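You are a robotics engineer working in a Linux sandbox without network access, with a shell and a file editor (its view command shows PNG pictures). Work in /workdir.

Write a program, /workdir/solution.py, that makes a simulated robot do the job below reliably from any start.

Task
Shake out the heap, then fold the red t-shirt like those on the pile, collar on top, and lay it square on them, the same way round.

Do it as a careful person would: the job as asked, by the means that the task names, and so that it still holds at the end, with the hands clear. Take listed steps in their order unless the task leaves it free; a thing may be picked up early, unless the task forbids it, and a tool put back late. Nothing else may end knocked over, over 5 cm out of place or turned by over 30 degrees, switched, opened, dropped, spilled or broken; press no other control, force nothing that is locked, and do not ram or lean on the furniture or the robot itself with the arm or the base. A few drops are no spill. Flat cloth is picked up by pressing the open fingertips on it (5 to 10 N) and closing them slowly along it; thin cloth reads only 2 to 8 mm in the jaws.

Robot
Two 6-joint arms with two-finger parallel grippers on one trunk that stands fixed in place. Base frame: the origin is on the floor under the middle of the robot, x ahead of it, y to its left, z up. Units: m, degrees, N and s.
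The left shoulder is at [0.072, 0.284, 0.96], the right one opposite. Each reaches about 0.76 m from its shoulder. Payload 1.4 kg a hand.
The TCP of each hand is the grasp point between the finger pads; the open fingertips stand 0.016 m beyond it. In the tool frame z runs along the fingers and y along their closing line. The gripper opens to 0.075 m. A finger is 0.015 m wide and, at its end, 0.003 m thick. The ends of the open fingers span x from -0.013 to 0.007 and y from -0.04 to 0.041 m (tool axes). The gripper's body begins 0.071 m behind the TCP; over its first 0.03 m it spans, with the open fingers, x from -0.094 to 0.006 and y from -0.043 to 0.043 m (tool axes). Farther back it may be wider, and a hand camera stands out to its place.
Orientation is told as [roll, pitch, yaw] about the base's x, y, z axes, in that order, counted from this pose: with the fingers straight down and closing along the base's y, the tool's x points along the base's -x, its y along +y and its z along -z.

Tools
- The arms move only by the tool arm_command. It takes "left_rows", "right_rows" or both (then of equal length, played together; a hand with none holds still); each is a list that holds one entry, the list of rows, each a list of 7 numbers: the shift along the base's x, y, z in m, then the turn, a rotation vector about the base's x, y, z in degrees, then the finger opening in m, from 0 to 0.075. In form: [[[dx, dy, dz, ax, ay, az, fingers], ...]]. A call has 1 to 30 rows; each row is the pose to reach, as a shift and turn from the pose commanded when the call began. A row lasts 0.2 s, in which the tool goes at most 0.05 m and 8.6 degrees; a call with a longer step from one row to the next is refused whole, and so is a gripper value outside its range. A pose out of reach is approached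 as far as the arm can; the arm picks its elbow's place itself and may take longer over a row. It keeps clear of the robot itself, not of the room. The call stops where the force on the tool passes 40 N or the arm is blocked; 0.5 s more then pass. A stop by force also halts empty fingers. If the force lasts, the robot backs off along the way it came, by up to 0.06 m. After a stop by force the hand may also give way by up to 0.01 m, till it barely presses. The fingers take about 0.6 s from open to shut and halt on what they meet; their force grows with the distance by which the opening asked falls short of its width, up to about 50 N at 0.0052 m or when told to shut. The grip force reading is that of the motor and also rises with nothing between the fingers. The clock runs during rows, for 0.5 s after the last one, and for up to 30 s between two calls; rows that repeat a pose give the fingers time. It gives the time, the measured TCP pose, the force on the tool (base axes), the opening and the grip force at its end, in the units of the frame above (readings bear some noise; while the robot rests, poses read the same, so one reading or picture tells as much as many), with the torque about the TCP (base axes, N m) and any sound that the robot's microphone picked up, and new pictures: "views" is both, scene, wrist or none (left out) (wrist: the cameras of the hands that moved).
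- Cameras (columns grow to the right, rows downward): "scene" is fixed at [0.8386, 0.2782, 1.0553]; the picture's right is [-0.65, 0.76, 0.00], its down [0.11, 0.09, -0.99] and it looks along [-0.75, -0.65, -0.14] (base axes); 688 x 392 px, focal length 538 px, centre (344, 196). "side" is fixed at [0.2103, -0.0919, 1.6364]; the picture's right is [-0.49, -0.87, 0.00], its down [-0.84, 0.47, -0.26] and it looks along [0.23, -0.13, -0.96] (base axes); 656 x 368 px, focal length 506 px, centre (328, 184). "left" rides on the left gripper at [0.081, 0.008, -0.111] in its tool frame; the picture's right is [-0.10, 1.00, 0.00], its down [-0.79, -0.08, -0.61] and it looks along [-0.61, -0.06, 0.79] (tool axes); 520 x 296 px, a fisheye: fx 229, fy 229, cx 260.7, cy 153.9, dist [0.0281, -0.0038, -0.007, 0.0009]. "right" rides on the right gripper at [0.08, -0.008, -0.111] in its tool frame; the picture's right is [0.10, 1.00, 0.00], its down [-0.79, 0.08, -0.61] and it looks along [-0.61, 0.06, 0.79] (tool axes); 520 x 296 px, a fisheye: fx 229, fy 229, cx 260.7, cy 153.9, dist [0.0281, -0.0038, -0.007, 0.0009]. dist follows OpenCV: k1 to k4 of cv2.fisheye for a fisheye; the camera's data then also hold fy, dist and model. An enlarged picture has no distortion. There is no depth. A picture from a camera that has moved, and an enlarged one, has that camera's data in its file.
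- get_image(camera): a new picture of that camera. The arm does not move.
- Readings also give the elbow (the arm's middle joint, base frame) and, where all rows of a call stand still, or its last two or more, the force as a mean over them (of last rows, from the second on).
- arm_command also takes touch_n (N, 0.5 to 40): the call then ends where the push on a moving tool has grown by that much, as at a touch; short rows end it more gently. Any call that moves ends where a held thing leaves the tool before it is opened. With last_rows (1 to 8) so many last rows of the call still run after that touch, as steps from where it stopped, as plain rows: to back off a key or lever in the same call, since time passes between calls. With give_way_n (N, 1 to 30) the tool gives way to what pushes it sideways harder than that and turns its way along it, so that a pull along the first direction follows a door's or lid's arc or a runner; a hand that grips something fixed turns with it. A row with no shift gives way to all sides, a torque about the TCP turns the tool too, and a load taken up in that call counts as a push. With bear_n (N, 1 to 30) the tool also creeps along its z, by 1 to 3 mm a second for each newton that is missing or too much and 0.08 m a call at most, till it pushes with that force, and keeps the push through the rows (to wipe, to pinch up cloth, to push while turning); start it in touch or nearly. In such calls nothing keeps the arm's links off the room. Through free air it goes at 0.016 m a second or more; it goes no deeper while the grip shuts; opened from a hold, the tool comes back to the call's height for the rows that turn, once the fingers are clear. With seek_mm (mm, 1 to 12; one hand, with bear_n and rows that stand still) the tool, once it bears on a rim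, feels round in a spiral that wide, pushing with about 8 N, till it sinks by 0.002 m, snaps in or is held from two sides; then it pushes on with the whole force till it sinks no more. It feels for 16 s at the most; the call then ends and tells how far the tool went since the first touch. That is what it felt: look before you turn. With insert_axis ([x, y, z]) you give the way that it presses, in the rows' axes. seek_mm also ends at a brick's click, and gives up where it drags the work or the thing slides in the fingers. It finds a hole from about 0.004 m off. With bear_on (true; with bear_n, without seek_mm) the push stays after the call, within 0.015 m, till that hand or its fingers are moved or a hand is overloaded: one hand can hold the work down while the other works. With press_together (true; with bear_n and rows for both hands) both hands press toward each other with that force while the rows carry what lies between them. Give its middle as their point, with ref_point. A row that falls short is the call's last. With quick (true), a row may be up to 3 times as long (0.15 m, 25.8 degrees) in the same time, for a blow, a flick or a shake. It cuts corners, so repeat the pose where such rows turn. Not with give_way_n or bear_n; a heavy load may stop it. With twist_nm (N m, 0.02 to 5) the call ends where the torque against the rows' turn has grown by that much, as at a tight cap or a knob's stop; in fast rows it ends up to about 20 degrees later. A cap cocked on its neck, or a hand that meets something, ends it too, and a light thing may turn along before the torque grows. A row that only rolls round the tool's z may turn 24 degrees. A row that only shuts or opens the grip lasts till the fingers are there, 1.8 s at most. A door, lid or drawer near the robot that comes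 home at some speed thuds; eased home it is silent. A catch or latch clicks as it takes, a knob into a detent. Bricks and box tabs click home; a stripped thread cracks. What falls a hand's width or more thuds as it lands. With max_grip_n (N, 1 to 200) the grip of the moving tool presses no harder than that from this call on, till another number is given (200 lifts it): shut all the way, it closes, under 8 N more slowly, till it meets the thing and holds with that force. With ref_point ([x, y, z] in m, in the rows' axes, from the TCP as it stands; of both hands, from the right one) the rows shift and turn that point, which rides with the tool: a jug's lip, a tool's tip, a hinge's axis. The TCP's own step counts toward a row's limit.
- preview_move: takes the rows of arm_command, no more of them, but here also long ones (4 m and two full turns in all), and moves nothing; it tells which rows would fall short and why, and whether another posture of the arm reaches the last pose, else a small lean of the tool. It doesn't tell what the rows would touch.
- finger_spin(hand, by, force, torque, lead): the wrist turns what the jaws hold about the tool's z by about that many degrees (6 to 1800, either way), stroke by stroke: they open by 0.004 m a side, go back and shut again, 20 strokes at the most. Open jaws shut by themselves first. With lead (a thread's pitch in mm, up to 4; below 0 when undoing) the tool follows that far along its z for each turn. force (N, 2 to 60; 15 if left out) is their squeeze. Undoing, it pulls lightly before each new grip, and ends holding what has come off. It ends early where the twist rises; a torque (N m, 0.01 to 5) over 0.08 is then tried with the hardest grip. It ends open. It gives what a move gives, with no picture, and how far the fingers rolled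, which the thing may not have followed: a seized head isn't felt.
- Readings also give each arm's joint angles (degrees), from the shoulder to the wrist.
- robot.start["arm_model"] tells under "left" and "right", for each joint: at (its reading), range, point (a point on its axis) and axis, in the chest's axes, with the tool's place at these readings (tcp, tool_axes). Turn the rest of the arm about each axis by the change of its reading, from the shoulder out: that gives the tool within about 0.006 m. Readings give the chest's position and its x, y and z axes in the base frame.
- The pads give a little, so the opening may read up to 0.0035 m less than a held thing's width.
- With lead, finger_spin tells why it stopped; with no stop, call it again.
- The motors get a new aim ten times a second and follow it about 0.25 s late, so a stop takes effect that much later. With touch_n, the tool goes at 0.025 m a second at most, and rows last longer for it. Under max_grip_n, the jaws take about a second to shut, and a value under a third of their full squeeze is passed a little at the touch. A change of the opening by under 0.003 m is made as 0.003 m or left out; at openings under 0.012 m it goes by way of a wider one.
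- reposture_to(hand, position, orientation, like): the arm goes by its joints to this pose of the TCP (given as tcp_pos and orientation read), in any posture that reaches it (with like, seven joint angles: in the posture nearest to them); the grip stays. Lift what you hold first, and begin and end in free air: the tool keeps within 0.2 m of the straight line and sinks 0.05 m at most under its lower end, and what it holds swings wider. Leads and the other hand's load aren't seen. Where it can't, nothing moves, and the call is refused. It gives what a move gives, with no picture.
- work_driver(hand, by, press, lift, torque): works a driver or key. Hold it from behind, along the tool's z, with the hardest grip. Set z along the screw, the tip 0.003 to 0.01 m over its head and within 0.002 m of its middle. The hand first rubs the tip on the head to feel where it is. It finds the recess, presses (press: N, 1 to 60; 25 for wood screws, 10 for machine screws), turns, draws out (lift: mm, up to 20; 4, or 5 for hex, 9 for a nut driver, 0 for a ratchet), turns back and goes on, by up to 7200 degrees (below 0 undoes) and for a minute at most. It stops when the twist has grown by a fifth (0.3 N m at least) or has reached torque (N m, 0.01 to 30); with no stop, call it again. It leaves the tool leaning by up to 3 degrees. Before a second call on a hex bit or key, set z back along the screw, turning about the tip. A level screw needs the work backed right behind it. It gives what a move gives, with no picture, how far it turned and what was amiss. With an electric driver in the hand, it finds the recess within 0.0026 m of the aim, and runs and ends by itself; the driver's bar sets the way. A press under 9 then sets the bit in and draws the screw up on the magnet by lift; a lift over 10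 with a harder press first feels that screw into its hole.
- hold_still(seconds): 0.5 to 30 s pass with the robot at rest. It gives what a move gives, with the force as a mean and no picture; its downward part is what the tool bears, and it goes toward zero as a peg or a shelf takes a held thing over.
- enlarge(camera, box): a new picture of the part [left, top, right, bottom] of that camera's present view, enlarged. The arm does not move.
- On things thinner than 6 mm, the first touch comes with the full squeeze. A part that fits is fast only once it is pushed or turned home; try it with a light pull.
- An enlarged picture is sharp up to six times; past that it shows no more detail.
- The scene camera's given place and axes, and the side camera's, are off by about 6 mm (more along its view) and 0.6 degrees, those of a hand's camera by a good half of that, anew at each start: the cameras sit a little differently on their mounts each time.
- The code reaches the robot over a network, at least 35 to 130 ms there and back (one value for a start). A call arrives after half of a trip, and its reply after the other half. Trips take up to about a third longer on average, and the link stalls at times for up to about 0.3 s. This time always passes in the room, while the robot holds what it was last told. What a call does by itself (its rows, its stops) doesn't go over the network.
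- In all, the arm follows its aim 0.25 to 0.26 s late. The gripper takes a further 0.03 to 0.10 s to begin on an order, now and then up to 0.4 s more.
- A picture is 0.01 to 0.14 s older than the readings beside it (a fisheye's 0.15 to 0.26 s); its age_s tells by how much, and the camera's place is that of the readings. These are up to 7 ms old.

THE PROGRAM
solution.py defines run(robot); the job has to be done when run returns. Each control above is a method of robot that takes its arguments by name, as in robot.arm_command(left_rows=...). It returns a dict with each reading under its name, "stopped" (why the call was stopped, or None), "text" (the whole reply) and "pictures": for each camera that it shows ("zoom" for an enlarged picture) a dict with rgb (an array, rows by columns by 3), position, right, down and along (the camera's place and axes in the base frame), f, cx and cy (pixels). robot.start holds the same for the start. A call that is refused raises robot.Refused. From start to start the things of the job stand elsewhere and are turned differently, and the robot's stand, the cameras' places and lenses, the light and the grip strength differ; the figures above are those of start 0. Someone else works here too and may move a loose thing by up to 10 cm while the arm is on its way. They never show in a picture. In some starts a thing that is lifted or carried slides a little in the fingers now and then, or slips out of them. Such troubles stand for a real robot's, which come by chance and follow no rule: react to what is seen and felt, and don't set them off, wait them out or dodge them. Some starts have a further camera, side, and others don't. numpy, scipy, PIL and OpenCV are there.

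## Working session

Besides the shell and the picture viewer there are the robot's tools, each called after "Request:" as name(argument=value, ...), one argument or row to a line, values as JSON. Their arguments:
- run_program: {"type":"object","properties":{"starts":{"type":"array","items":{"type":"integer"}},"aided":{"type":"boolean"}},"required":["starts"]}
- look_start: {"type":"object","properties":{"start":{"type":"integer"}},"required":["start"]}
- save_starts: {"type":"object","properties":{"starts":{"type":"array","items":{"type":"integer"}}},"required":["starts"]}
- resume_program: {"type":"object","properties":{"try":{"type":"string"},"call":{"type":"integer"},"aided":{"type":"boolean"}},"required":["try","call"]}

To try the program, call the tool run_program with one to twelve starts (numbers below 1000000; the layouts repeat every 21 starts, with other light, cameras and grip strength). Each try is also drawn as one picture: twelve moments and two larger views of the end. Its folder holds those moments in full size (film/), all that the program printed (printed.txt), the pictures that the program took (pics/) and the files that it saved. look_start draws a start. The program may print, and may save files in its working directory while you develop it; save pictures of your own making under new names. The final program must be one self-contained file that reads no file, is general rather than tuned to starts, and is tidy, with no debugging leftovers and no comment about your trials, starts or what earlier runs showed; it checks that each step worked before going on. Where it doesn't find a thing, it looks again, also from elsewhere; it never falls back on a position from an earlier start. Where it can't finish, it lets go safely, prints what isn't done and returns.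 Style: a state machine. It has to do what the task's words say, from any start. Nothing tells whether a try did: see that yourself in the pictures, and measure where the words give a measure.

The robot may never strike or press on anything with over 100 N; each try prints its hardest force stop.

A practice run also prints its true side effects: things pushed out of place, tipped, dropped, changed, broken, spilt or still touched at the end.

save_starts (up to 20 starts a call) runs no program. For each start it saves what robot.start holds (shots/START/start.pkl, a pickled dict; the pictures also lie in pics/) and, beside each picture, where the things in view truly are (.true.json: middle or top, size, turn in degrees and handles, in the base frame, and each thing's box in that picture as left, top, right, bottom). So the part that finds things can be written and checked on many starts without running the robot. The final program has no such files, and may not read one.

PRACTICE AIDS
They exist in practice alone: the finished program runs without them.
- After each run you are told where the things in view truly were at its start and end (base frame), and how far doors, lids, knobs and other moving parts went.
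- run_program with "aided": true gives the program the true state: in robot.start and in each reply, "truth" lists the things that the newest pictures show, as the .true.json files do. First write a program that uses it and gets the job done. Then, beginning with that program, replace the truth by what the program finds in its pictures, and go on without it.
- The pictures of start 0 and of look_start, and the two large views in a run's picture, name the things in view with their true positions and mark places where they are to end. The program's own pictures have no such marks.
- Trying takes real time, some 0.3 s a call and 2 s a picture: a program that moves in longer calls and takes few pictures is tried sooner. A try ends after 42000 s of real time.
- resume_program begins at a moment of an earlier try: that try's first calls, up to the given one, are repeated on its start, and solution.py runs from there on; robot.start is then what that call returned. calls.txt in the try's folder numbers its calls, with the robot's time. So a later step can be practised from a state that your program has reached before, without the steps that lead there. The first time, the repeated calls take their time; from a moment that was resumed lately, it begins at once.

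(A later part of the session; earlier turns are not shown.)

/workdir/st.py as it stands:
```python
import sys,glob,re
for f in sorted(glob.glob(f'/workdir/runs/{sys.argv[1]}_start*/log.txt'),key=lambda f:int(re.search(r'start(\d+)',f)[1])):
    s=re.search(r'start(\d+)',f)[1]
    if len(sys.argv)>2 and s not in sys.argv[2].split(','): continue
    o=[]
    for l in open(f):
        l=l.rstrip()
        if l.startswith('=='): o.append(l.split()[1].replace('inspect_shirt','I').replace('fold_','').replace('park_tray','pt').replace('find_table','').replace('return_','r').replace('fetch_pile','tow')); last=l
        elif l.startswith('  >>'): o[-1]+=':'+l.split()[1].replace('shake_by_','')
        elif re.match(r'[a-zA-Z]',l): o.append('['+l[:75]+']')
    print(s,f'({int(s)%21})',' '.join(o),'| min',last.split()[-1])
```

```bash
cd /workdir; cat src/p3_cam.py src/p4_things.py
```

```text
# ----------------------------------------------------------------- cameras

# Typical patterns of the joints' errors (degrees): they turn a hand much and shift it little.
ERROR_PATTERNS = np.vstack([[[-0.46, 1.43, -1.5, 2.4, 0.1, 0], [0.4, 0.1, 0, 0, 1.2, 0], [0, 0, 0, 0, 0, 2.3]], 0.4 * np.eye(6)])


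class View:
    """A picture with its camera, which may be turned about the fingertips and shifted to correct it."""

    def __init__(self, picture, hand, reply):
        self.picture, self.rgb, self.hand, self.reply = picture, picture['rgb'], hand, reply
        self.pivot, self.joints = read_pose(reply, hand)[0], np.delete(reply[hand + '_joint angles'], 2)
        self.clear = clear_of_hand(picture, reply[hand + '_gripper_width'])
        self.correct(np.zeros(3))

    def correct(self, turn, shift=0.):
        c, R = self.picture, from_rotvec(turn)
        self.turn, self.shift = turn, shift
        self.position = self.pivot + R @ (c['position'] - self.pivot) + shift
        self.axes = R @ np.array([c['right'], c['down'], c['along']]).T
        return self

    def _distort(self, angle):
        k, a = self.picture['dist'], angle * angle
        return 1 + a * (k[0] + a * (k[1] + a * (k[2] + a * k[3])))

    def project(self, points):
        c = self.picture
        x, y, z = np.moveaxis((np.asarray(points, float) - self.position) @ self.axes, -1, 0)
        if 'dist' in c:
            r = np.hypot(x, y) + 1e-12
            angle = np.arctan2(r, z)
            scale = angle * self._distort(np.minimum(angle, 1.4)) / r
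        else:
            scale = 1 / np.maximum(z, 1e-6)
        return np.stack([c['cx'] + c['f'] * scale * x, c['cy'] + c.get('fy', c['f']) * scale * y], -1)

    def rays(self, pixels):
        c = self.picture
        x = (pixels[..., 0] - c['cx']) / c['f']
        y = (pixels[..., 1] - c['cy']) / c.get('fy', c['f'])
        z = np.ones_like(x)
        if 'dist' in c:
            angle = r = np.hypot(x, y) + 1e-12
            for _ in range(6):
                angle = r / self._distort(angle)
            z = r / np.tan(angle)
        return unit(np.stack([x, y, z], -1)) @ self.axes.T

    def on_plane(self, pixels, z):
        d = self.rays(np.asarray(pixels, float))
        return self.position + d * ((z - self.position[2]) / d[..., 2])[..., None]


def sample(image, pixels, order=1):
    return map_coordinates(image, pixels.reshape(-1, 2).T[::-1], order=order).reshape(pixels.shape[:-1])


def clear_of_hand(picture, opening):
    """Mask of the pixels that neither the gripper nor the lens's rim covers."""
    mask = np.zeros(picture['rgb'].shape[:2], np.uint8)
    if 'dist' not in picture:
        return mask + 1
    cv2.circle(mask, (260, 154), 250, 1, -1)
    mask[:2] = mask[-2:] = 0
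    for s in (-1, 1):
        finger = np.array([(-14, 108), (14, 108), (100, 215), (100, 296), (-14, 296)], float)
        finger[:, 0] = 260 + s * (finger[:, 0] + 760 * opening)
        cv2.fillPoly(mask, [finger.astype(np.int32)], 0)
    mask[212:, 130:395] = 0
    return mask


def table_colour(view):
    """The table top's colour as this camera shows it."""
    pixels = view.project(at_height(np.mgrid[0.42:0.8:0.02, -0.9:0.28:0.02].reshape(2, -1).T, TABLE_Z))
    pixels = pixels[sample(view.clear, pixels, 0) > 0].astype(int)
    colours = view.rgb[pixels[:, 1], pixels[:, 0]].astype(float)
    return np.median(colours[colours[:, 2] >= np.median(colours[:, 2])], 0) if len(colours) > 30 else None


class TableEdges:
    """The table's near edge (0) and left edge (1) as one hand-camera view shows them."""

    INWARD = np.array([[1., 0, 0], [0, -1, 0]])

    def __init__(self, view, white):
        self.view = view
        rgb = cv2.GaussianBlur(view.rgb.astype(np.float32), (0, 0), 0.9) / white
        light = rgb.mean(2)
        likeness = light - 1.5 * (rgb.max(2) - rgb.min(2))
        self.likeness = np.minimum(likeness / np.percentile(likeness[view.clear > 0], 85), 1.2)
        self.on_table = np.clip((self.likeness - 0.5) / 0.15, 0, 1) * view.clear
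        self.rays = [np.zeros((0, 3))] * 2

    def _line(self, edge, offset, span, slope, count):
        """Pixels along an edge and the pixel directions that lead onto the table."""
        along = np.linspace(*span, count)
        across = np.asarray(offset)[..., None] + np.asarray(slope)[..., None] * (along - np.mean(span))
        along = np.broadcast_to(along, across.shape)
        points = at_height(np.stack([along, across] if edge else [across, along], -1), TABLE_Z)
        pixels = self.view.project(points)
        normal = unit(np.gradient(pixels, axis=-2))[..., ::-1] * [1, -1]
        inward = self.view.project(points + 0.003 * self.INWARD[edge]) - pixels
        return pixels, normal * np.sign((normal * inward).sum(-1, keepdims=True))

    def search(self, edge, limits, span, most_slope):
        """Find the edge among the lines within these limits; returns its offset, or None."""
        offset, slope = np.meshgrid(np.arange(*limits, 0.003), np.arange(-most_slope, most_slope, 0.008))
        pixels, inward = self._line(edge, offset, span, slope, 50)
        inner, outer = pixels + 2.5 * inward, pixels - 2.5 * inward
        step = np.clip(sample(self.likeness, inner) - sample(self.likeness, outer), 0, 0.25)
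        weight = sample(self.on_table, inner) * sample(self.on_table, pixels + 10 * inward)
        strength = (step * weight * sample(self.view.clear, outer, 0)).mean(-1)
        best = np.unravel_index(strength.argmax(), strength.shape)
        if strength[best] > 0.035:
            self._trace(edge, *self._line(edge, offset[best], span, slope[best], 100))
            return offset[best]

    def _trace(self, edge, pixels, inward):
        """Keep the rays through the steepest steps close to a line."""
        s = np.arange(-4.5, 4.51, 0.5)
        across = pixels[:, None] + s[:, None] * inward[:, None]
        profile = sample(self.likeness, across)
        step = profile[:, 4:] - profile[:, :-4]
        rows, best = np.arange(len(step)), step.argmax(1).clip(1, step.shape[1] - 2)
        a, b, c = (step[rows, best + i] for i in (-1, 0, 1))
        found = pixels + (s[2:-2][best] + 0.25 * (a - c) / np.minimum(a - 2 * b + c, -1e-6))[:, None] * inward
        good = (b > 0.06) & (b >= a) & (b >= c) & (sample(self.view.clear, across, 0).min(1) > 0)
        self.rays[edge] = self.view.rays(found[good & (sample(self.on_table, across[:, -1]) > 0.5)]) @ self.view.axes

    def misfit(self, corner):
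        """How far, in pixels, the traced edges lie off those through the table's corner.

        From in front of the table, the lower edge of its top may have been traced instead of the upper one.
        """
        def off(edge, z):
            normal = unit(np.cross(at_height(corner, z) - self.view.position, np.cross(self.INWARD[edge], UP)))
            return self.rays[edge] @ self.view.axes.T @ normal * self.view.picture['f']

        upper, lower = off(0, TABLE_Z), off(0, TABLE_Z - TABLE_THICKNESS * (self.view.position[0] < corner[0]))
        return np.r_[np.where(abs(upper) < abs(lower), upper, lower), off(1, TABLE_Z)]


def robust_fit(misfits, priors, start):
    """Least squares that lets go of outliers among the misfits (pixels)."""
    x = np.array(start, float)
    for scale in (4., 0.7):
        def errors(y):
            m = misfits(y)
            return np.r_[0.5 * np.sign(m) * np.sqrt(np.log1p((m / scale) ** 2)), priors(y)]
        x = least_squares(errors, x, max_nfev=30).x
    misfits(x)
    return x


class Eyes:
    """Takes hand-camera pictures and corrects their cameras by the table's edges."""

    def __init__(self, robot):
        self.robot = robot
        self.joint_errors = {h: np.zeros(6) for h in HANDS}
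        self.weights = np.zeros(2 * len(ERROR_PATTERNS))
        self.white, self.corner, self.seen = {}, None, []

    def view(self, reply, hand):
        view = View(reply['pictures'][hand], hand, reply)
        return view.correct(*misplacement(hand, view.joints, self.joint_errors[hand]))

    def calibrate(self, reply):
        """Add this reply's pictures to those that fix the table's near left corner and the joints' errors."""
        for hand in HANDS:
            if hand in reply['pictures']:
                view = self.view(reply, hand)
                white = self.white.get(hand, table_colour(view))
                if white is not None:
                    self.white[hand] = white
                    self.seen.append(TableEdges(view, white))
                    self._find_edges(self.seen[-1], 0.05)
        if self.corner is None:
            return False

        first_own = 2 + len(self.weights)

        def misfits(x):
            self.weights = x[2:first_own]
            self.joint_errors.update(zip(HANDS, self.weights.reshape(2, -1) @ ERROR_PATTERNS))
            for edges, own in zip(self.seen, x[first_own:].reshape(-1, 6)):
                view = edges.view
                turn, shift = misplacement(view.hand, view.joints, self.joint_errors[view.hand])
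                view.correct(turn + 0.5 * own[:3], shift + 0.0025 * own[3:])
            return np.concatenate([edges.misfit(self.corner + x[:2] / 1000) for edges in self.seen])

        x = robust_fit(misfits, lambda x: x[2:], np.r_[0, 0, self.weights, np.zeros(6 * len(self.seen))])
        self.corner = self.corner + x[:2] / 1000
        return True

    def _find_edges(self, edges, doubt):
        y = edges.view.position[1]
        half = 1.6 * (edges.view.position[2] - TABLE_Z)
        span = max(y - half, -0.95), min(y + half, 0.28)
        if self.corner is None:
            near = edges.search(0, (0.12, 0.55), span, 0.16)
            left = near and edges.search(1, (0.15, 0.6), (near + 0.04, near + 0.45), 0.16)
            self.corner = np.array([near, left]) if left else None
        else:
            near, left = self.corner
            doubt_left = doubt * (1 + 2 * abs(left - y))
            edges.search(0, (near - doubt, near + doubt), span, 3 * doubt)
            edges.search(1, (left - doubt_left, left + doubt_left), (near + 0.02, near + min(half, 0.55)), 3 * doubt)

    def survey(self, reply, hand):
        """A view from afar, set right by the table's edges in it."""
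        view = self.view(reply, hand)
        edges, turn, shift = TableEdges(view, self.white[hand]), view.turn, view.shift
        self._find_edges(edges, 0.03)

        def misfits(x):
            view.correct(turn + x[:3], shift + x[3:] / 1000)
            return edges.misfit(self.corner)

        robust_fit(misfits, lambda x: x / [0.8, 0.8, 0.8, 3, 3, 3], np.zeros(6))
        return view

    def enlarged(self, view, points):
        """A sharper picture of these points from the camera that took the view."""
        pixels = view.project(points)
        size = view.rgb.shape[1::-1]
        low = np.clip(pixels.min(0), 0, np.subtract(size, 24))
        high = np.clip(pixels.max(0), low + 24, size)
        picture = self.robot.enlarge(camera=view.hand, box=[int(v) for v in (*low, *high)])['pictures']['zoom']
        return View(picture, view.hand, view.reply).correct(view.turn, view.shift)

    def top(self, view, z, box=None, cell=0.002):
        near, left = self.corner
        return TopView(view, self.white[view.hand], z, box or (near - 0.08, near + 0.78, left - 1.38, left + 0.04), cell)


class TopView:
    """A picture redrawn as a map of the plane at height z: rows run along x, columns along y."""

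    def __init__(self, view, white, z, box, cell):
        self.view, self.z, self.cell, self.origin = view, z, cell, np.array([box[0], box[2]])
        self.points = np.moveaxis(np.mgrid[box[0]:box[1]:cell, box[2]:box[3]:cell], 0, -1)
        pixels = view.project(at_height(self.points, z)).astype(np.float32)
        self.rgb = (cv2.remap(view.rgb, pixels, None, cv2.INTER_CUBIC) + 3.) / (white + 3)
        self.clear = cv2.remap(view.clear, pixels, None, cv2.INTER_NEAREST) > 0
        r, g, b = np.moveaxis(np.log(cv2.GaussianBlur(self.rgb, (0, 0), 1.)), -1, 0)
        self.hue, self.chroma = np.degrees(np.arctan2(g - b, r - g)), np.hypot(g - b, r - g)

    def coloured(self, hues, chroma):
        mask = (self.hue > hues[0]) & (self.hue < hues[1]) & (self.chroma > chroma) & (self.rgb.max(2) > 0.15)
        return cv2.morphologyEx((mask & self.clear).astype(np.uint8), cv2.MORPH_OPEN, np.ones((3, 3), np.uint8))

    def outline(self, mask):
        """The outline of the largest patch, as points on the table, and its area."""
        contours = cv2.findContours(mask, cv2.RETR_EXTERNAL, cv2.CHAIN_APPROX_NONE)[0]
        if not contours:
            return np.zeros((0, 2)), 0.
        contour = max(contours, key=cv2.contourArea)
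        return self.origin + contour[:, 0, ::-1] * self.cell, cv2.contourArea(contour) * self.cell ** 2

    def in_sight(self, points):
        """Which of the points lie well within what the camera sees."""
        return self.value(cv2.erode(self.clear.astype(np.uint8), np.ones((5, 5))), points, 0) > 0

    def value(self, image, points, order=1):
        return sample(image, ((points - self.origin) / self.cell)[..., ::-1], order)


# ---------------------------------------------------------- tray and pile

RED = (-15, 30), 0.33
CARDBOARD = (34, 63), 0.17
TRAY_HEIGHT = 0.055
PILE_HEIGHT, SHIRT_HEIGHT = 0.042, 0.02
PILE_TOP = TABLE_Z + PILE_HEIGHT


class Box(Frame):
    """A rectangle on the table; `half` holds half its length (along u) and half its width."""

    def __init__(self, x, y, angle, half):
        super().__init__(x, y, angle)
        self.half = np.array(half, float)

    def corners(self):
        return self.world(self.half * [(-1, -1), (1, -1), (1, 1), (-1, 1)])

    def turned_to(self, angle):
        """The same rectangle, described by the one of its four headings nearest to angle."""
        quarters = int(np.round(wrap(angle - self.angle) / 90))
        return Box(*self.origin, wrap(self.angle + 90 * quarters), self.half[::-1] if quarters % 2 else self.half)

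    def lengthwise(self, angle):
        """The same rectangle, headed along its longer side and within a right angle of angle."""
        longer = self.angle + (90 if self.half[1] > self.half[0] else 0)
        return self.turned_to(angle + wrap(longer - angle, 180))

    def gap(self, places, half):
        """The clearance to rectangles of this half size at these places (rows of x, y, angle)."""
        offset, angle = self.local(places[..., :2]), places[..., 2] - self.angle
        c, s = abs(np.cos(np.radians(angle)))[..., None], abs(np.sin(np.radians(angle)))[..., None]
        along_own = abs(offset) - self.half - c * half - s * half[::-1]
        along_theirs = abs(turned(offset, -angle)) - half - c * self.half - s * self.half[::-1]
        return np.maximum(along_own, along_theirs).max(-1)


def outside(polygon, points):
    """Signed distance of points from a convex, anticlockwise polygon."""
    normals = unit(np.roll(polygon, -1, 0) - polygon)[:, ::-1] * [1, -1]
    return ((points[:, None] - polygon) * normals).sum(-1).max(1)


def fit_box(top, mask, depth, tolerance):
    """The upright box, with its top in the map's plane, that has the mask's outline; None if there is none."""
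    outline, area = top.outline(cv2.morphologyEx(mask, cv2.MORPH_CLOSE, np.ones((5, 5), np.uint8)))
    if area < 0.02:
        return None
    (x, y), size, angle = cv2.minAreaRect(outline.astype(np.float32))
    seen = top.in_sight(outline)
    if seen.mean() < 0.85:
        return None
    eye = top.view.position
    shrink = (eye[2] - top.z) / (eye[2] - top.z + depth)

    def errors(p):
        rim = Box(*p[:3], p[3:]).corners()
        hull = np.vstack([rim, eye[:2] + (rim - eye[:2]) * shrink])
        return outside(hull[cv2.convexHull(hull.astype(np.float32), returnPoints=False)[:, 0]], outline[seen][::2])

    fit = least_squares(errors, [x, y, angle, size[0] / 2, size[1] / 2], loss='cauchy', f_scale=0.003,
                        x_scale=[1, 1, 400, 1, 1])
    return Box(*fit.x[:3], fit.x[3:]) if np.percentile(abs(fit.fun), 70) < tolerance and min(fit.x[3:]) > 0.06 else None


def find_tray(eyes, view):
    top = eyes.top(view, TABLE_Z + TRAY_HEIGHT)
    return fit_box(top, top.coloured(*CARDBOARD), TRAY_HEIGHT, 0.005)


def pile_mask(top):
    """Cloth that is neither red nor the colour of cardboard."""
    return top.coloured((65, 181), 0.25) | top.coloured((-181, -60), 0.2)


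def find_pile(eyes, view):
    top = eyes.top(view, PILE_TOP - 0.005)
    return fit_box(top, pile_mask(top), PILE_HEIGHT - 0.01, 0.008)


def find_stack(eyes, view):
    """The pile with the red shirt on it."""
    top = eyes.top(view, PILE_TOP + SHIRT_HEIGHT / 2)
    return fit_box(top, pile_mask(top) | top.coloured(*RED), PILE_HEIGHT + SHIRT_HEIGHT / 2 - 0.005, 0.012)


def find_parcel(top):
    """The folded red shirt, in a map at the height of its top."""
    return fit_box(top, top.coloured(*RED), SHIRT_HEIGHT / 2, 0.012)


def neckline(eyes, view, neck, z):
    """How clearly the round seam of a collar's front stands out from the cloth's grain.

    The frame `neck` lies in the middle of the shirt's upper edge and heads away from its body.
    """
    zoom = eyes.enlarged(view, at_height(neck.world([(0.01, -0.08), (0.01, 0.08), (-0.11, -0.08), (-0.11, 0.08)]), z))
    x, y = neck.origin
    top = eyes.top(zoom, z, (x - 0.15, x + 0.15, y - 0.15, y + 0.15), 0.0005)
    shade = np.log(top.rgb.mean(2)).astype(np.float32)
    seams = cv2.GaussianBlur(shade, (0, 0), 7) - cv2.GaussianBlur(shade, (0, 0), 2)
    u, v, radius = (a[..., None] for a in np.mgrid[-0.085:-0.045:0.001, -0.014:0.0141:0.002, 0.045:0.066:0.005])
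    around = np.radians(np.linspace(-55, 55, 60))

    def darkness(bend):
        rise = 1 - np.cos(around)
        arcs = np.stack([u + radius * (rise if bend > 0 else rise.max() - rise), v + radius * np.sin(around)], -1)
        return np.percentile(top.value(seams, neck.world(arcs)), 35, axis=-1)

    like_a_collar, the_other_way = darkness(1), darkness(-1)
    return (like_a_collar.max() - the_other_way.mean()) / the_other_way.std()
```

```bash
cd /workdir; cat src/p5_shirt.py src/p7_slide.py; cat solution.py; cat src/harness.py src/dev.py
```

```text
# ------------------------------------------------------ the shirt's shape
#
# The shirt's frame lies in the middle of its hem and heads for its collar.

HALF_WIDTH, LENGTH, ARMPIT = 0.16, 0.425, 0.26
CLOTH_Z = TABLE_Z + 0.006
FOLD_LINE, PARCEL_LENGTH = 0.091, 0.22
FARTHEST_HOLD = 0.71


class Cloth:
    """The outline of the red cloth, whose edges lie at height z."""

    def __init__(self, eyes, view, z=CLOTH_Z):
        self.eyes, self.view = eyes, view
        self.top = top = eyes.top(view, z)
        self.outline, self.area = top.outline(top.coloured(*RED))
        mask = np.zeros(top.clear.shape, np.uint8)
        if self.area:
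            cv2.fillPoly(mask, [np.round((self.outline - top.origin) / top.cell)[:, ::-1].astype(np.int32)], 1)
        self.points = top.points[mask > 0]
        self.middle = self.points.mean(0) if self.area else None
        inner, outer = (cv2.distanceTransform(m, cv2.DIST_L2, 5) for m in (mask, 1 - mask))
        self._depth = (inner - outer) * top.cell

    def depth(self, points):
        """How far inside the outline the points lie; negative outside."""
        return self.top.value(self._depth + 1, points) - 1

    def offset(self, reply, hand, point):
        """How far the cloth round this point lies from where it was seen from afar.

        A camera that looks at it at a slant tells only how far it lies to the side.
        """
        (x, y), view = point[:2], self.eyes.view(reply, hand)
        close = self.eyes.top(view, self.top.z, (x - 0.05, x + 0.05, y - 0.05, y + 0.05))
        red, distance = close.coloured(*RED) > 0, np.linalg.norm(close.points - (x, y), axis=-1)
        known = close.clear & (distance < 0.05) & (red | (close.rgb.max(2) > 0.35))
        if known.sum() < 300:
            return np.zeros(2)
        shifts = np.mgrid[-0.046:0.047:0.002, -0.046:0.047:0.002].reshape(2, -1).T
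        depth = self.depth(close.points[known] - shifts[:, None])
        wrong = np.clip(np.where(red[known], -depth, depth) / 0.004 + 0.5, 0, 1)
        misfit = np.average(wrong, 1, np.exp(-(distance[known] / 0.04) ** 2))
        best = (misfit + 50 * (shifts ** 2).sum(1)).argmin()
        sight = unit(view.position - point)
        ahead, doubt = unit(sight[:2]), np.interp(sight[2], [0.65, 0.8], [1, 0.1])
        shift = shifts[best] - doubt * (shifts[best] @ ahead) * ahead
        if misfit[best] > 0.2 or np.linalg.norm(shift) > 0.04:
            raise Trouble('the shirt is not where it was seen')
        return shift

    def tip(self, direction, near=None, within=0.06):
        """The outline's outermost point in this direction, if so wished of those near a point."""
        ahead = self.outline @ towards(direction)
        if near is not None:
            ahead = ahead - 2 * np.maximum(np.linalg.norm(self.outline - near, axis=1) - within, 0)
        return self.outline[ahead.argmax()]

    def inside(self, tip, inset):
        """The point that lies this far into the cloth from a tip."""
        return tip + inset * unit(self.points[np.linalg.norm(self.points - tip, axis=1) < 0.035].mean(0) - tip)

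    def tips(self):
        return np.unique([self.tip(direction) for direction in range(0, 360, 10)], axis=0)

    def far_ends(self):
        """Pairs of tips, each with the left one first; those that lie farthest apart come first."""
        tips = sorted(self.tips(), key=lambda tip: tip[1])
        return sorted(((a, b) for i, a in enumerate(tips) for b in tips[:i]), key=lambda ends: -np.linalg.norm(ends[0] - ends[1]))

    def hem(self):
        """The two tips most like the ends of a hem on the near side, and how like (0 to 1)."""
        best = None, 0.
        for a, b in self.far_ends():
            up = unit(turned(b - a, 90))
            if 1.45 * HALF_WIDTH < np.linalg.norm(b - a) < 2.15 * HALF_WIDTH and abs(heading(up)) < 30 and up @ (self.middle - a) > 0:
                edges = np.vstack([np.linspace(a, b, 20), np.linspace(a, a + 0.12 * up, 10), np.linspace(b, b + 0.12 * up, 10)])
                likeness = np.exp(-(self.depth(edges) / 0.018) ** 2).mean()
                best = max(best, ((a, b), likeness), key=lambda pair: pair[1])
        return best

    def sleeve_tips(self):
        """The outermost points, left and right, of the far half, as far as the hands reach it."""
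        x = self.outline[:, 0]
        points = self.outline[(x >= min(self.middle[0], 0.6)) & (x < 0.67)]
        return [points[(points @ towards(70 * s)).argmax()] for s in (1, -1)] if len(points) else self.far_ends()[0]

    def sleeve_tips_askew(self):
        """After it hung by a sleeve and a corner of the hem: that sleeve, which is the end farther from the other sleeve, and the other."""
        ends, nearest = self.far_ends()[0], self.tip(180)
        return sorted([nearest, max(ends, key=lambda end: np.linalg.norm(end - nearest))], key=lambda tip: -tip[1])

    def body(self, guess, half):
        """The frame and half width that fit the hem and the sides below the sleeves."""
        points = self.outline[guess.local(self.outline)[:, 0] < ARMPIT - 0.04]
        if len(points) < 50:
            raise Trouble('the shirt is not where it was laid')

        def errors(x):
            u, v = Frame(*x[:3]).local(points).T
            return np.maximum(-u, abs(v) - x[3])

        x = least_squares(errors, [*guess.place, half], loss='cauchy', f_scale=0.004, x_scale=[1, 1, 300, 1]).x
        return Frame(*x[:3]), x[3]

    def follow(self, frame, side):
        """The shirt's frame again, by the hem, the collar and the side that is still spread out."""
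        u, v = frame.local(self.outline).T
        hem, edge = (u < 0.03) & (abs(v) < 0.06), (u > 0.06) & (u < ARMPIT - 0.04) & (side * v > FOLD_LINE + 0.03)
        if min(hem.sum(), edge.sum()) >= 10:
            frame = frame.moved([np.median(u[hem]), np.polyfit(u[edge], v[edge], 1)[1] - side * HALF_WIDTH])
        return self.headed_for_neck(frame)

    def headed_for_neck(self, frame):
        return Frame(*frame.origin, heading(self.neck(frame).origin - frame.origin))

    def neck(self, frame):
        """The middle of the collar's edge, between its two tips, as a frame that heads like the shirt's."""
        ends = [self.tip(frame.angle + 15 * s, frame.world([LENGTH + 0.01, 0.052 * s]), 0.03) for s in (1, -1)]
        return Frame(*np.mean(ends, 0), frame.angle).moved([-0.012, 0])

    def extent(self, frame, side, low, high):
        """How far the cloth reaches to this side (1 left, -1 right) between two levels above the hem."""
        u, v = frame.local(self.outline).T
        return np.max(side * v[(u > low) & (u < high)], initial=-1.)

    def sleeve_hold(self, frame, side):
        """Where to take a sleeve, in the shirt's frame and mirrored to its left."""
        u, v = frame.local(self.points).T
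        sleeve = (u > ARMPIT - 0.04) & (u < max(FARTHEST_HOLD - frame.origin[0], ARMPIT + 0.03))
        outer = sleeve & (side * v > (side * v[sleeve]).max() - 0.03)
        return np.array([u[outer].mean(), side * v[outer].mean()])

    def hem_corner(self, frame, side):
        """Where the hem and a side meet, in the shirt's frame and mirrored to its left."""
        u, v = frame.local(self.outline).T
        v = side * v
        close = (u < 0.1) & (v > HALF_WIDTH - 0.06)
        if close.sum() < 20:
            raise Trouble('a corner of the hem is not to be seen')
        return np.array([np.percentile(u[close], 10), np.percentile(v[close & (u < u[close].min() + 0.05)], 85)])

    def flaw_of_side(self, frame, side):
        """What keeps this side from lying spread out, or None."""
        if self.extent(frame, side, ARMPIT - 0.03, LENGTH) < HALF_WIDTH - 0.012:
            return 'a sleeve is turned in'
        if self.depth(frame.world([LENGTH - 0.05, side * 0.11])) < 0:
            return 'a shoulder is turned in'
        edge = frame.world([(u, side * HALF_WIDTH) for u in np.arange(0.04, 0.21, 0.02)])
        if self.depth(edge).min() < -0.02 or self.depth(frame.world([0, side * HALF_WIDTH])) < -0.035:
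            return 'a side is turned in'

    def flaw_of_fold(self, frame, side):
        """What is wrong with this side, which has been turned over, or None."""
        widths = [self.extent(frame, side, u, u + 0.06) for u in np.arange(0.02, 0.36, 0.06)]
        if max(widths) > FOLD_LINE + 0.028 or min(widths) < FOLD_LINE - 0.03:
            return 'a side is not folded straight'

    def flaw(self, frame, half):
        """What keeps the shirt from lying spread out, or None."""
        u, v = frame.local(self.neck(frame).origin)
        if half < HALF_WIDTH - 0.009 or u < LENGTH - 0.04:
            return 'it lies in creases'
        if abs(v) > 0.03:
            return 'it lies askew'
        return self.flaw_of_side(frame, 1) or self.flaw_of_side(frame, -1)


def find_cloth(eyes, view):
    cloth = Cloth(eyes, view)
    return cloth if cloth.area > 0.008 else None


# ------------------------------------------------ sliding the tray and pile
#
# The pile lies where only the right hand reaches, and only two hands can lay the shirt neatly. So the pile is
# towed in by a fingertip on its top and, once the shirt lies on it, pushed back by two fingertips at its side.
# Either way it runs on an arc whose curvature grows with the distance between its middle and the line of force.
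# Places are rows of (x, y, angle).

SHOULDER = BASE['right'][:2]
TOWED_RADIUS, PUSHED_RADIUS = 0.112, 0.095
TOW_AREA = np.array([0.072, 0.053])
PUSH_REACH = (([20, 40, 60, 80, 94, 98], [0.675, 0.65, 0.605, 0.545, 0.51, 0]),
              ([58, 62, 80, 100, 120, 140, 160], [0, 0.59, 0.54, 0.485, 0.44, 0.405, 0.38]))
TRAY_STOPOVER = Frame(0.56, 0.07, 80)


def wall_pose(wall, above=0.):
    return at_height(wall.origin, TABLE_Z + 0.042 + above), tool(wall.angle, 46)


def tray_grip(tray, goal):
    """A hand and a place on the tray's walls that it reaches both before and after the slide, or None."""
    length, width = tray.half
    holds = [((-length + 0.045, width - 0.002), 0), ((-length + 0.025, width - 0.002), 0), ((length - 0.045, width - 0.002), 180),
             ((-length + 0.002, width - 0.045), -90), ((length - 0.002, width - 0.045), -90)]
    for hand in ('right', 'left'):
        for hold in holds:
            poses = [wall_pose(place.moved(*hold), above) for place in (tray, goal) for above in (0, 0.08)]
            if all(slack(hand, p + 0.006 * unit(BASE[hand] - p), R) > 1 and trunk_gap(p, R) > 0 for p, R in poses):
                return hand, hold


def slide_tray(arms, tray, goal):
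    """Pinch the tray's wall and slide it to the goal or, if no grip allows that, to a stopover; returns where to."""
    goal = goal if tray_grip(tray, goal) else TRAY_STOPOVER
    if not tray_grip(tray, goal):
        raise Trouble('the tray is out of reach')
    hand, hold = tray_grip(tray, goal)
    start, end = tray.moved(*hold), goal.moved(*hold)

    def at(wall, above=0.):
        return {hand: wall_pose(wall, above)}

    path = arms.path(hand).fingers(0.06).to(at(start, 0.08), by_joints=True).to(at(start), step=0.02)
    path.fingers(0.).wait(1).run(max_grip_n=15)
    if not arms.holds(hand):
        raise Trouble("the fingers missed the tray's wall")
    if hand == 'right' and np.linalg.norm(end.origin - start.origin) > 0.2:
        azimuth = 0.7 * max(heading(wall.origin - SHOULDER) for wall in (start, end))
        reach = max(np.linalg.norm(wall.origin - SHOULDER) for wall in (start, end)) - 0.04
        path.to(at(Frame(*SHOULDER + reach * towards(azimuth), azimuth + 25), 0.002), step=0.03, turn=6)
    path.to(at(end, 0.002), step=0.03, turn=6).wait(1).run()
    let_go(path, [hand], 0.04).to(at(end, 0.08), step=0.03).run(max_grip_n=200)
    return Box(*goal.place, tray.half)


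def on_arc(start, end, share):
    """The place after this share of the arc from start to end."""
    turn = end[..., 2] - start[..., 2]
    scale = share * np.sinc(share * turn / 360) / np.sinc(turn / 360)
    chord = turned(end[..., :2] - start[..., :2], (share - 1) * turn / 2) * scale[..., None]
    return start + np.concatenate([chord, share * turn[..., None]], -1)


def course_of(start, end):
    """The way that the pile's middle goes along the arc, in the pile's own axes, and its turn in radians."""
    turn = end[..., 2] - start[..., 2]
    return turned(end[..., :2] - start[..., :2], -start[..., 2] - turn / 2) / np.sinc(turn / 360)[..., None], np.radians(turn)


def tow_holds(start, end, half):
    """Where on the pile to press for each arc, and a cost that is infinite where it can't be done."""
    course, turn = course_of(start, end)
    length = np.linalg.norm(course, axis=-1) + 1e-9
    course = course / length[..., None]
    ahead = np.linspace(-0.06, 0.08, 8)[:, None]
    holds = ahead[..., None] * course + (TOWED_RADIUS ** 2 * turn / length)[..., None] * course[..., ::-1] * [1, -1]
    costs = np.where((abs(holds) < TOW_AREA).all(-1), length * (2 + 40 * np.maximum(0.03 - ahead, 0)), np.inf)
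    for share in (0, 0.5, 1):
        place = on_arc(start, end, share)
        point = place[..., :2] + turned(holds, place[..., 2])
        reach = np.linalg.norm(point - SHOULDER, axis=-1)
        costs += np.where((point[..., 0] > 0.28) & (reach < 0.675), 4 * np.maximum(reach - 0.58, 0), np.inf)
    best = costs.argmin(0), np.arange(len(turn))
    return holds[best], costs[best]


def push_holds(start, end, half):
    """For each arc: where on the pile's side to push, heading which way and with which roll of the hand; and the cost."""
    course, turn = course_of(start, end)
    face = np.round(heading(course) / 90)
    ahead, aside = (turned(course, -90 * face) + 1e-9).T
    depth, width = np.where(face % 2, half[1], half[0]), np.where(face % 2, half[0], half[1])
    line = -(PUSHED_RADIUS ** 2 * turn + depth * aside) / ahead
    offset = np.clip(line, 0.058 - width, width - 0.058)
    hold = turned(np.column_stack([-depth, offset]), 90 * face)
    slant, beside = abs(aside / ahead) / 0.45, abs(line - offset) / 0.025
    costs = np.where((slant < 1) & (beside < 1), 2 * ahead + 0.5 * slant ** 4 + 0.5 * beside ** 4, np.inf) + [[0], [0.3]]
    for share in (0, 0.5, 1):
        place = on_arc(start, end, share)
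        point, direction = place[:, :2] + turned(hold, place[:, 2]), place[:, 2] + 90 * face
        across_arm = abs(wrap(direction - heading(point - SHOULDER)))
        spare = np.array([np.interp(across_arm, *reach) for reach in PUSH_REACH]) - np.linalg.norm(point - SHOULDER, axis=-1)
        behind = point[:, 0] - (0.16 if share else 0.19) * np.cos(np.radians(direction))
        costs += np.where((spare > 0) & (behind > TRUNK_FRONT + 0.02), 5 * np.maximum(0.03 - spare, 0), np.inf)
    return np.column_stack([hold, 90 * face, 180 * costs.argmin(0)]), costs.min(0)


def plan_slide(pile, goal, tolerance, holds_for, allowed):
    """The first arc, as (hold, end), of the cheapest way to the goal; None if it is best to stay.

    Random arcs are added backwards from the goal; of the places they start at, the best in each neighbourhood is kept.
    """
    def arcs(starts, ends):
        holds, costs = holds_for(starts, ends, pile.half)
        free = allowed(on_arc(starts, ends, 0.33)) & allowed(on_arc(starts, ends, 0.67)) & allowed(ends)
        length, turn = np.linalg.norm((ends - starts)[:, :2], axis=1), abs(ends - starts)[:, 2]
        return holds, np.where(free & (length < 0.3) & (turn < 100), 1 + costs, np.inf)

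    def off_goal(places):
        off = places - goal
        return ((off[..., :2] / tolerance[:2]) ** 2).sum(-1) + (wrap(off[..., 2]) / tolerance[2]) ** 2

    random = np.random.default_rng(0)
    close = goal + random.normal(size=(1500, 3)) * tolerance * random.uniform(0, 2, (1500, 1))
    places, to_go = close, off_goal(close)
    for _ in range(5):
        parents = random.integers(len(places), size=20000)
        length = random.uniform(0.02, 0.3, len(parents))
        turn = random.uniform(-1, 1, len(parents)) * np.minimum(750 * length, 100)
        starts = places[parents] + np.column_stack([length[:, None] * towards(random.uniform(0, 360, len(parents))), turn])
        places, to_go = np.vstack([places, starts]), np.r_[to_go, to_go[parents] + arcs(starts, places[parents])[1]]
        order = np.argsort(to_go)[:np.isfinite(to_go).sum()]
        cells = np.round(places[order] / [0.02, 0.02, 10]) @ [1e6, 1e3, 1]
        keep = order[np.unique(cells, return_index=True)[1]]
        places, to_go = places[keep], to_go[keep]
    ends, to_go = np.vstack([close, places]), np.r_[off_goal(close), to_go]
    ends[:, 2] = pile.angle + wrap(ends[:, 2] - pile.angle)
    holds, costs = arcs(np.broadcast_to(pile.place, ends.shape), ends)
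    best = (costs + to_go).argmin()
    return (holds[best], ends[best]) if costs[best] + to_go[best] < off_goal(pile.place) else None


def tow(arms, hold, start, end):
    """Press on the pile at `hold` and lead it along the arc, turning the fingers with it."""
    places = [on_arc(start, end, share) for share in np.linspace(0, 1, 7)]
    points = [Frame(*place).world(hold) for place in places]
    spin = np.array([place[2] - heading(point - SHOULDER) for place, point in zip(places, points)])

    def at(i, above=None):
        outward = points[i] - SHOULDER
        depth = np.interp(np.linalg.norm(outward), [0.25, 0.33, 0.48, 0.62], [0.012, 0.018, 0.027, 0.038])
        for lean in range(10, 60, 2):
            R = tool(heading(outward), lean, np.clip(spin[i] - spin[3], -60, 60))
            p = at_height(points[i], PILE_TOP) - FINGERTIP * R[:, 2]
            if slack('right', p - depth * UP, R) > 4:
                break
        return {'right': (p + (-depth if above is None else above) * UP, R)}

    path = arms.path('right').fingers(0.)
    path.to(at(0, 0.08), by_joints=True).to(at(0, 0.012), step=0.025).to(at(0), step=0.015).wait(1)
    for i in range(1, len(points)):
        path.to(at(i), step=0.03)
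    path.wait(1).to(at(-1, 0.02), step=0.02).to(at(-1, 0.08)).run()


def push(arms, hold, start, end):
    """Push the pile's lowest shirt with both open fingertips along the arc."""
    leans = range(30, 13, -2) if hold[3] else sorted(range(18, 47, 2), key=lambda lean: abs(lean - 38))

    def at(share, back=0., above=0.):
        contact = Frame(*on_arc(start, end, share)).moved(hold[:2], hold[2])
        tips = at_height(contact.world([-back - (0.006 if hold[3] else 0.01), 0]), TABLE_Z + 0.009 + above)
        poses = [(tips - FINGERTIP * R[:, 2], R) for R in (tool(contact.angle, lean, hold[3]) for lean in leans)]
        return {'right': next((pose for pose in poses if slack('right', *pose) > 3), poses[0])}

    path = arms.path('right').fingers(0.075)
    path.to(at(0, 0.035, 0.12), by_joints=True).to(at(0, 0.035, 0.03), step=0.035).to(at(0, 0.035), step=0.015).run()
    path.to(at(0), step=0.02).run()
    for share in np.linspace(0, 1, 7)[1:]:
        path.to(at(share, -0.005 * share), step=0.025, turn=6)
    path.to(at(1, 0.03, 0.01), step=0.025).to(at(1, 0.04, 0.12)).run()
import sys; sys.path.insert(0,'/workdir/src')
from harness import *
n=start_no()
if n in(89,93,101,98): prog.LAY.update(tilt=55,comb=True)
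if n in(90,99,103,94): prog.LAY.update(tilt=55,opening=.035,inset=.01)
_fof=Cloth.flaw_of_fold
def flaw_of_fold(s,frame,side):
    log('    widths',side,[round(float(s.extent(frame,side,u,u+.06)),3) for u in np.arange(.02,.36,.06)]); return _fof(s,frame,side)
Cloth.flaw_of_fold=flaw_of_fold
class J(Job):
    def check_stack(self):
        nxt=Job.check_stack(self)
        if self.stacked and n in(86,89,90,93,99,104):
            path=self.arms.path('right').fingers(.05)
            for v in(-.045,.045):
                pose={'right':fingertips_at('right',at_height(self.pile.world([-.09,v]),PILE_TOP+.002),self.pile.angle,10,lean=-10)}
                path.to(raised(pose,.07),by_joints=True).to(pose,step=.02).wait(1).run(); path.to(raised(pose,.07),step=.03)
            path.run(); log('patted'); self.find_parcel(self.pile.angle,PILE_TOP)
        return nxt
def run(robot):
    go(robot,minutes=135,cls=J)
"""Dev harness: logs states, keeps replies, can begin at a given state."""
from dev import *
import prog
from prog import *
prog.print=log
class Stop(Exception): pass
def show(x):
    if isinstance(x,Box): return f'Box({x.place} {2*x.half})'
    if isinstance(x,Frame): return f'Frame({x.place})'
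    if isinstance(x,(Arms,Eyes,View,Cloth,Path,dict)) or callable(x): return '.'
    if isinstance(x,float): return '%.3f'%x
    if isinstance(x,(tuple,list)): return '('+', '.join(map(show,x))+')'
    return str(x)
def spy(name):
    f=getattr(prog,name)
    def g(*a,**k):
        if name.startswith(('find','neckline','plan')):
            r=f(*a,**k); log('   ',name,*map(show,a),'->',show(r) if not isinstance(r,Cloth) else 'area %.3f len %.3f hem %.2f'%(r.area,np.ptp(r.outline[:,0]),r.hem()[1])); return r
        log('  >',name,*map(show,a)); return f(*a,**k)
    setattr(prog,name,g)
for n in 'find_tray find_pile find_stack find_parcel find_cloth neckline plan_slide slide_tray tow push swing_round lay_on_pile fold_side fold_hem_to_collar'.split(): spy(n)
def spy_method(name):
    f=getattr(Job,name)
    def g(s,*a,**k): log('  >>',name,*map(show,a)); return f(s,*a,**k)
    setattr(Job,name,g)
for n in 'shake_by_ends shake_by_hem draw_to_middle cross_sleeves'.split(): spy_method(n)
_off=Cloth.offset
def offset(s,reply,hand,point):
    r=_off(s,reply,hand,point); log('    offset',hand,point,r); return r
Cloth.offset=offset
def spy_spread(name):
    f=getattr(Spread,name)
    def g(s,*a,**k):
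        r=f(s,*a,**k); log('    held',name,*map(show,a),'half_span %.3f'%s.half_span,[round(v) for v in s.rolls.values()])
        if name in('stretch','shake') and s.arms.robot.peek: s.arms.robot.get_image(camera='scene')
        return r
    setattr(Spread,name,g)
for n in 'stretch shake lay_away fling draw_to lay_crossed'.split(): spy_spread(n)
_flaw=Cloth.flaw
def flaw(s,frame,half):
    r=_flaw(s,frame,half); log('    flaw',show(frame),'half %.3f'%half,'neck',frame.local(s.neck(frame).origin),'sleeves',[round(s.extent(frame,k,ARMPIT-.03,LENGTH),3) for k in(1,-1)],r); return r
Cloth.flaw=flaw
STATES='find_table park_tray inspect_shirt fold_left fold_right fold_in_half turn_round check_turn fetch_pile stack check_stack return_pile return_tray finish'.split()
def go(robot,begin=None,stop=(),cls=Job,minutes=600,peek=False):
    t0=time.time()
    rec=Rec(robot); rec.peek=peek; job=rec.job=cls(rec)
    def wrap_state(name,f):
        def g():
            log('==',name,'call',rec.n,'t %.0f'%job.arms.reply['t'],'min %.0f'%((time.time()-t0)/60))
            if name in stop or time.time()-t0>60*minutes: raise Stop
            return f()
        g.__name__=name; return g
    for n in STATES: setattr(job,n,wrap_state(n,getattr(job,n)))
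    if begin:
        def find_table(): return begin(job)
        job.find_table=find_table
    try: job.run()
    except Stop: pass
    except Exception:
        import traceback; log(traceback.format_exc()); print('CRASH')
    return job
def old_calibration(job,*specs):
    for run,n in specs: job.eyes.calibrate(load(run)[n][3])
import sys,time,pickle,re,os
sys.path.insert(0,'/workdir/src')
import numpy as np, cv2
np.set_printoptions(precision=3,suppress=True,linewidth=200)
def log(*a):
    with open('log.txt','a') as f: print(*a,file=f)
def start_no(): return int(re.search(r'start(\d+)',os.getcwd()).group(1))
class Rec:
    """Dev wrapper: logs and keeps every reply."""
    def __init__(s,robot):
        s._r=robot; s.start=robot.start; s.Refused=robot.Refused; s.n=0; s.T={}; s.job=None; s.dump('start',{},robot.start)
    def dump(s,name,kw,r):
        for t in r.get('truth',[]): s.T[t['name']]=t
        with open('rec.pkl','ab') as f: pickle.dump((s.n,name,kw,r),f)
    def __getattr__(s,name):
        def call(**kw):
            t=time.time(); r=getattr(s._r,name)(**kw); s.n+=1; s.dump(name,kw,r)
            if name=='arm_command':
                extra=[l for l in r['text'].split('\n') if l and not l.startswith(('t:','left_','right_','chest','left joint','right joint'))]
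                o=f"#{s.n} t{r['t']:.1f} {time.time()-t:.0f}s"
                for h in('left','right'):
                    if h+'_rows' in kw: o+=f" | {h[0]} {np.array(r[h+'_tcp_pos'])} F{np.array(r[h+'_force']).round().astype(int)} w{r[h+'_gripper_width']*1000:.1f} g{r[h+'_grip_force']:.0f}"
                log(o,r['stopped'] or '',*extra)
                for t in r.get('truth',[]):
                    if not kw.get('views'): break
                    if t['name'].startswith('red'): log('     truth red',t.get('centre'),t.get('own_corners'),t.get('neck'),t.get('lies_open'),t.get('top_z'))
                    else: log('     truth',t['name'][:13],t.get('centre'),t.get('yaw'),t.get('tilt'))
            return r
        return call
def load(run):
    o=[]
    with open(f'/workdir/runs/{run}/rec.pkl','rb') as f:
        while True:
            try: o.append(pickle.load(f))
            except EOFError: return o
def picture(top): return (np.clip(top.rgb[::-1,::-1,::-1],0,1.4)*180).astype(np.uint8).copy()
def px(top,p): return (np.array(top.rgb.shape[1::-1])-1-((np.asarray(p)[...,:2]-top.origin)/top.cell)[...,::-1]).round().astype(np.int32)
def sheet(ims,cols,out='/workdir/view/a.jpg'):
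    H=max(i.shape[0] for i in ims); W=max(i.shape[1] for i in ims); ims=[np.pad(i,((0,H-i.shape[0]),(0,W-i.shape[1]),(0,0))) for i in ims]
    while len(ims)%cols: ims.append(np.zeros_like(ims[0]))
    cv2.imwrite(out,np.vstack([np.hstack(ims[i:i+cols]) for i in range(0,len(ims),cols)]))
```

```bash
cd /workdir; sed -n 1,75p src/p8_job.py; python3 st.py 030 | cut -c1-600
```

```text
# ----------------------------------------------------------------- the job

MIDDLE, RIGHT, FAR_RIGHT = np.array([(0.48, 0.), (0.5, -0.33), (0.52, -0.72)])
WORK_AREA = Box(0.55, 0., 0, [0.35, 0.24])
CLEAR_NECKLINE, FAINT_NECKLINE = 7.5, 0.
MOST_VISITS = {'inspect_shirt': 14, 'fetch_pile': 12, 'return_pile': 14}


class Job:
    """A state machine: each state looks, checks what was done before, takes one step and returns the next state."""

    def __init__(self, robot):
        self.eyes = Eyes(robot)
        self.arms = Arms(robot, self.eyes.joint_errors)
        self.visits = Counter()
        self.tray = self.tray_home = self.pile = self.pile_home = None
        self.shirt_at, self.shirt, self.parcel = RIGHT, None, None
        self.laid, self.hem_shakes, self.sleeve_shakes, self.necklines = None, 0, 0, []
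        self.pile_away, self.stacked, self.given_up = False, False, False
        self.not_done = []

    def run(self):
        state = self.find_table
        while state:
            self.visits[state.__name__] += 1
            if self.visits[state.__name__] > MOST_VISITS.get(state.__name__, 6):
                state = self.give_up(state)
                continue
            try:
                state = state()
            except Trouble as trouble:
                print(f'{state.__name__}: {trouble}')
                self.free_hands()
        print('Not done: ' + '; '.join(self.not_done) if self.not_done else 'The shirt lies folded on the pile.')

    def give_up(self, state):
        """Note what is left undone and go on to what can still be put back."""
        if state == self.finish:
            return None
        if state == self.return_tray:
            self.not_done.append('the tray is not back in its place')
            return self.finish
        if state == self.return_pile:
            self.not_done.append('the pile is not back in its place')
        else:
            self.not_done.append(f'the shirt is not folded on the pile ({state.__name__} failed)')
        self.given_up = True
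        if self.pile_away and state != self.return_pile:
            return self.return_pile
        return self.return_tray if self.tray_home else self.finish

    def free_hands(self):
        """Put down whatever the hands still hold, and raise them."""
        arms = self.arms
        for _ in range(3):
            try:
                path = arms.path()
                carrying = [h for h in HANDS if arms.holds(h) and arms.aim[h][0][2] > TABLE_Z + 0.2]
                if len(carrying) == 1:
                    idle = other(carrying[0])
                    path.fingers(0.04, [idle]).to({idle: ASIDE[idle]}, by_joints=True)
                for x, z, lean in ((0.55, 1.15, 75), (0.56, 0.9, 45), (self.hem_x + 0.1, 0.78, 10)) if carrying else ():
                    y, half_span = 0.05 * self.pile_away, 0.125 * (len(carrying) - 1)
                    path.to({h: leaning(h, [x, y + SIDE[h] * half_span, z], 0, lean) for h in carrying})
                low = [h for h in HANDS if path.at[h][0][2] < TABLE_Z + 0.2]
                draw_back(let_go(path), low).by(0.04 * UP, low).run(max_grip_n=200)
                return arms.get_in_step()
            except Trouble as trouble:
                print(f'freeing the hands: {trouble}')

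    # ---- looking

    @property
86 (2)  pt pt I:ends I:hem I left right [fold_right: the right hand caught no cloth] right in_half turn_round check_turn tow tow tow tow tow stack check_stack check_stack [patted] rpile rpile rpile rpile [return_pile: the pile cannot be pushed to its place] rpile rtray rtray | min 135
89 (5)  pt pt I:ends [inspect_shirt: the right hand caught no cloth] I:ends [inspect_shirt: the right hand caught no cloth] I:ends [inspect_shirt: the right hand caught no cloth] I:ends I:hem I:cross_sleeves I:ends I:ends I:ends I:ends I:ends I:ends I | min 140
90 (6)  pt pt I:ends I:hem I:cross_sleeves I:ends I:ends I:ends I:ends I:ends I:ends I:ends I:ends I | min 142
93 (9)  pt pt I:ends I:hem I left right in_half turn_round check_turn tow tow tow stack check_stack [check_stack: stopped in row 4 (right hand): the held thing left the tool; t] check_stack [check_stack: right hand out of reach, approached as far as the arm can: row] [freeing the hands: right hand out of reach, approached as far as the arm ca] [freeing the hands: right hand out of reach, approached as far as the arm ca] [freeing the hands: right hand out of reach, approached as far as the arm ca] check_stack:draw_to_middle [starting over: the shirt does not lie folded with its collar on top] r
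94 (10)  pt pt pt I:ends I:hem I left right in_half turn_round check_turn tow tow tow tow stack [stack: the left hand caught no cloth] stack [stack: the left hand caught no cloth] stack [stack: the left hand caught no cloth] stack [stack: the left hand caught no cloth] stack [stack: the left hand caught no cloth] stack [stack: the left hand caught no cloth] rpile [return_pile: stopped in row 10 (right hand): the force on the tool passed i] rpile rpile rpile rpile rtray rtray rtray finish [Not done: the shirt is not folded on the pile (stack failed)] | min 116
95 (11)  pt pt I:ends I:hem I:cross_sleeves I:ends I:ends I:ends I:ends I:ends I:hem I:hem I:ends I:hem I:ends I | min 140
98 (14)  pt pt I:ends [inspect_shirt: left hand out of reach, approached as far as the arm can: ro] [freeing the hands: left hand out of reach, approached as far as the arm can] I:ends [inspect_shirt: stopped in row 24 (left hand): the arm was blocked (arm near] I:ends [inspect_shirt: left hand out of reach, approached as far as the arm can: ro] I:ends [inspect_shirt: stopped in row 24 (left hand): the arm was blocked (arm near] I:ends [inspect_shirt: left hand out of reach, approached as far as the arm can: ro] I:ends [inspect_shirt: stopped in row 24 (left hand): the arm was blocked (arm nea
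99 (15)  pt pt I:ends I:hem I left right in_half turn_round check_turn tow tow tow tow stack check_stack [patted] rpile rpile rpile rtray rtray finish [The shirt lies folded on the pile.] | min 108
101 (17)  pt pt I:ends I:hem I:cross_sleeves I:ends I:hem I left right in_half turn_round check_turn tow tow tow stack check_stack rpile rpile rpile rtray rtray finish [The shirt lies folded on the pile.] | min 131
102 (18)  pt pt pt I:ends I:hem I:cross_sleeves I:ends I:ends I:hem I left right in_half turn_round check_turn | min 136
103 (19)  pt pt I:ends I:hem I:cross_sleeves I:ends I:hem I left right in_half turn_round check_turn tow tow tow tow stack check_stack rpile rpile | min 137
104 (20)  pt pt I:ends I:hem I:cross_sleeves I:ends I:hem I left right in_half turn_round check_turn tow tow tow stack [stack: the left hand caught no cloth] stack [stack: the left hand caught no cloth] stack [stack: the left hand caught no cloth] stack [stack: the left hand caught no cloth] stack [stack: the left hand caught no cloth] stack | min 135
```

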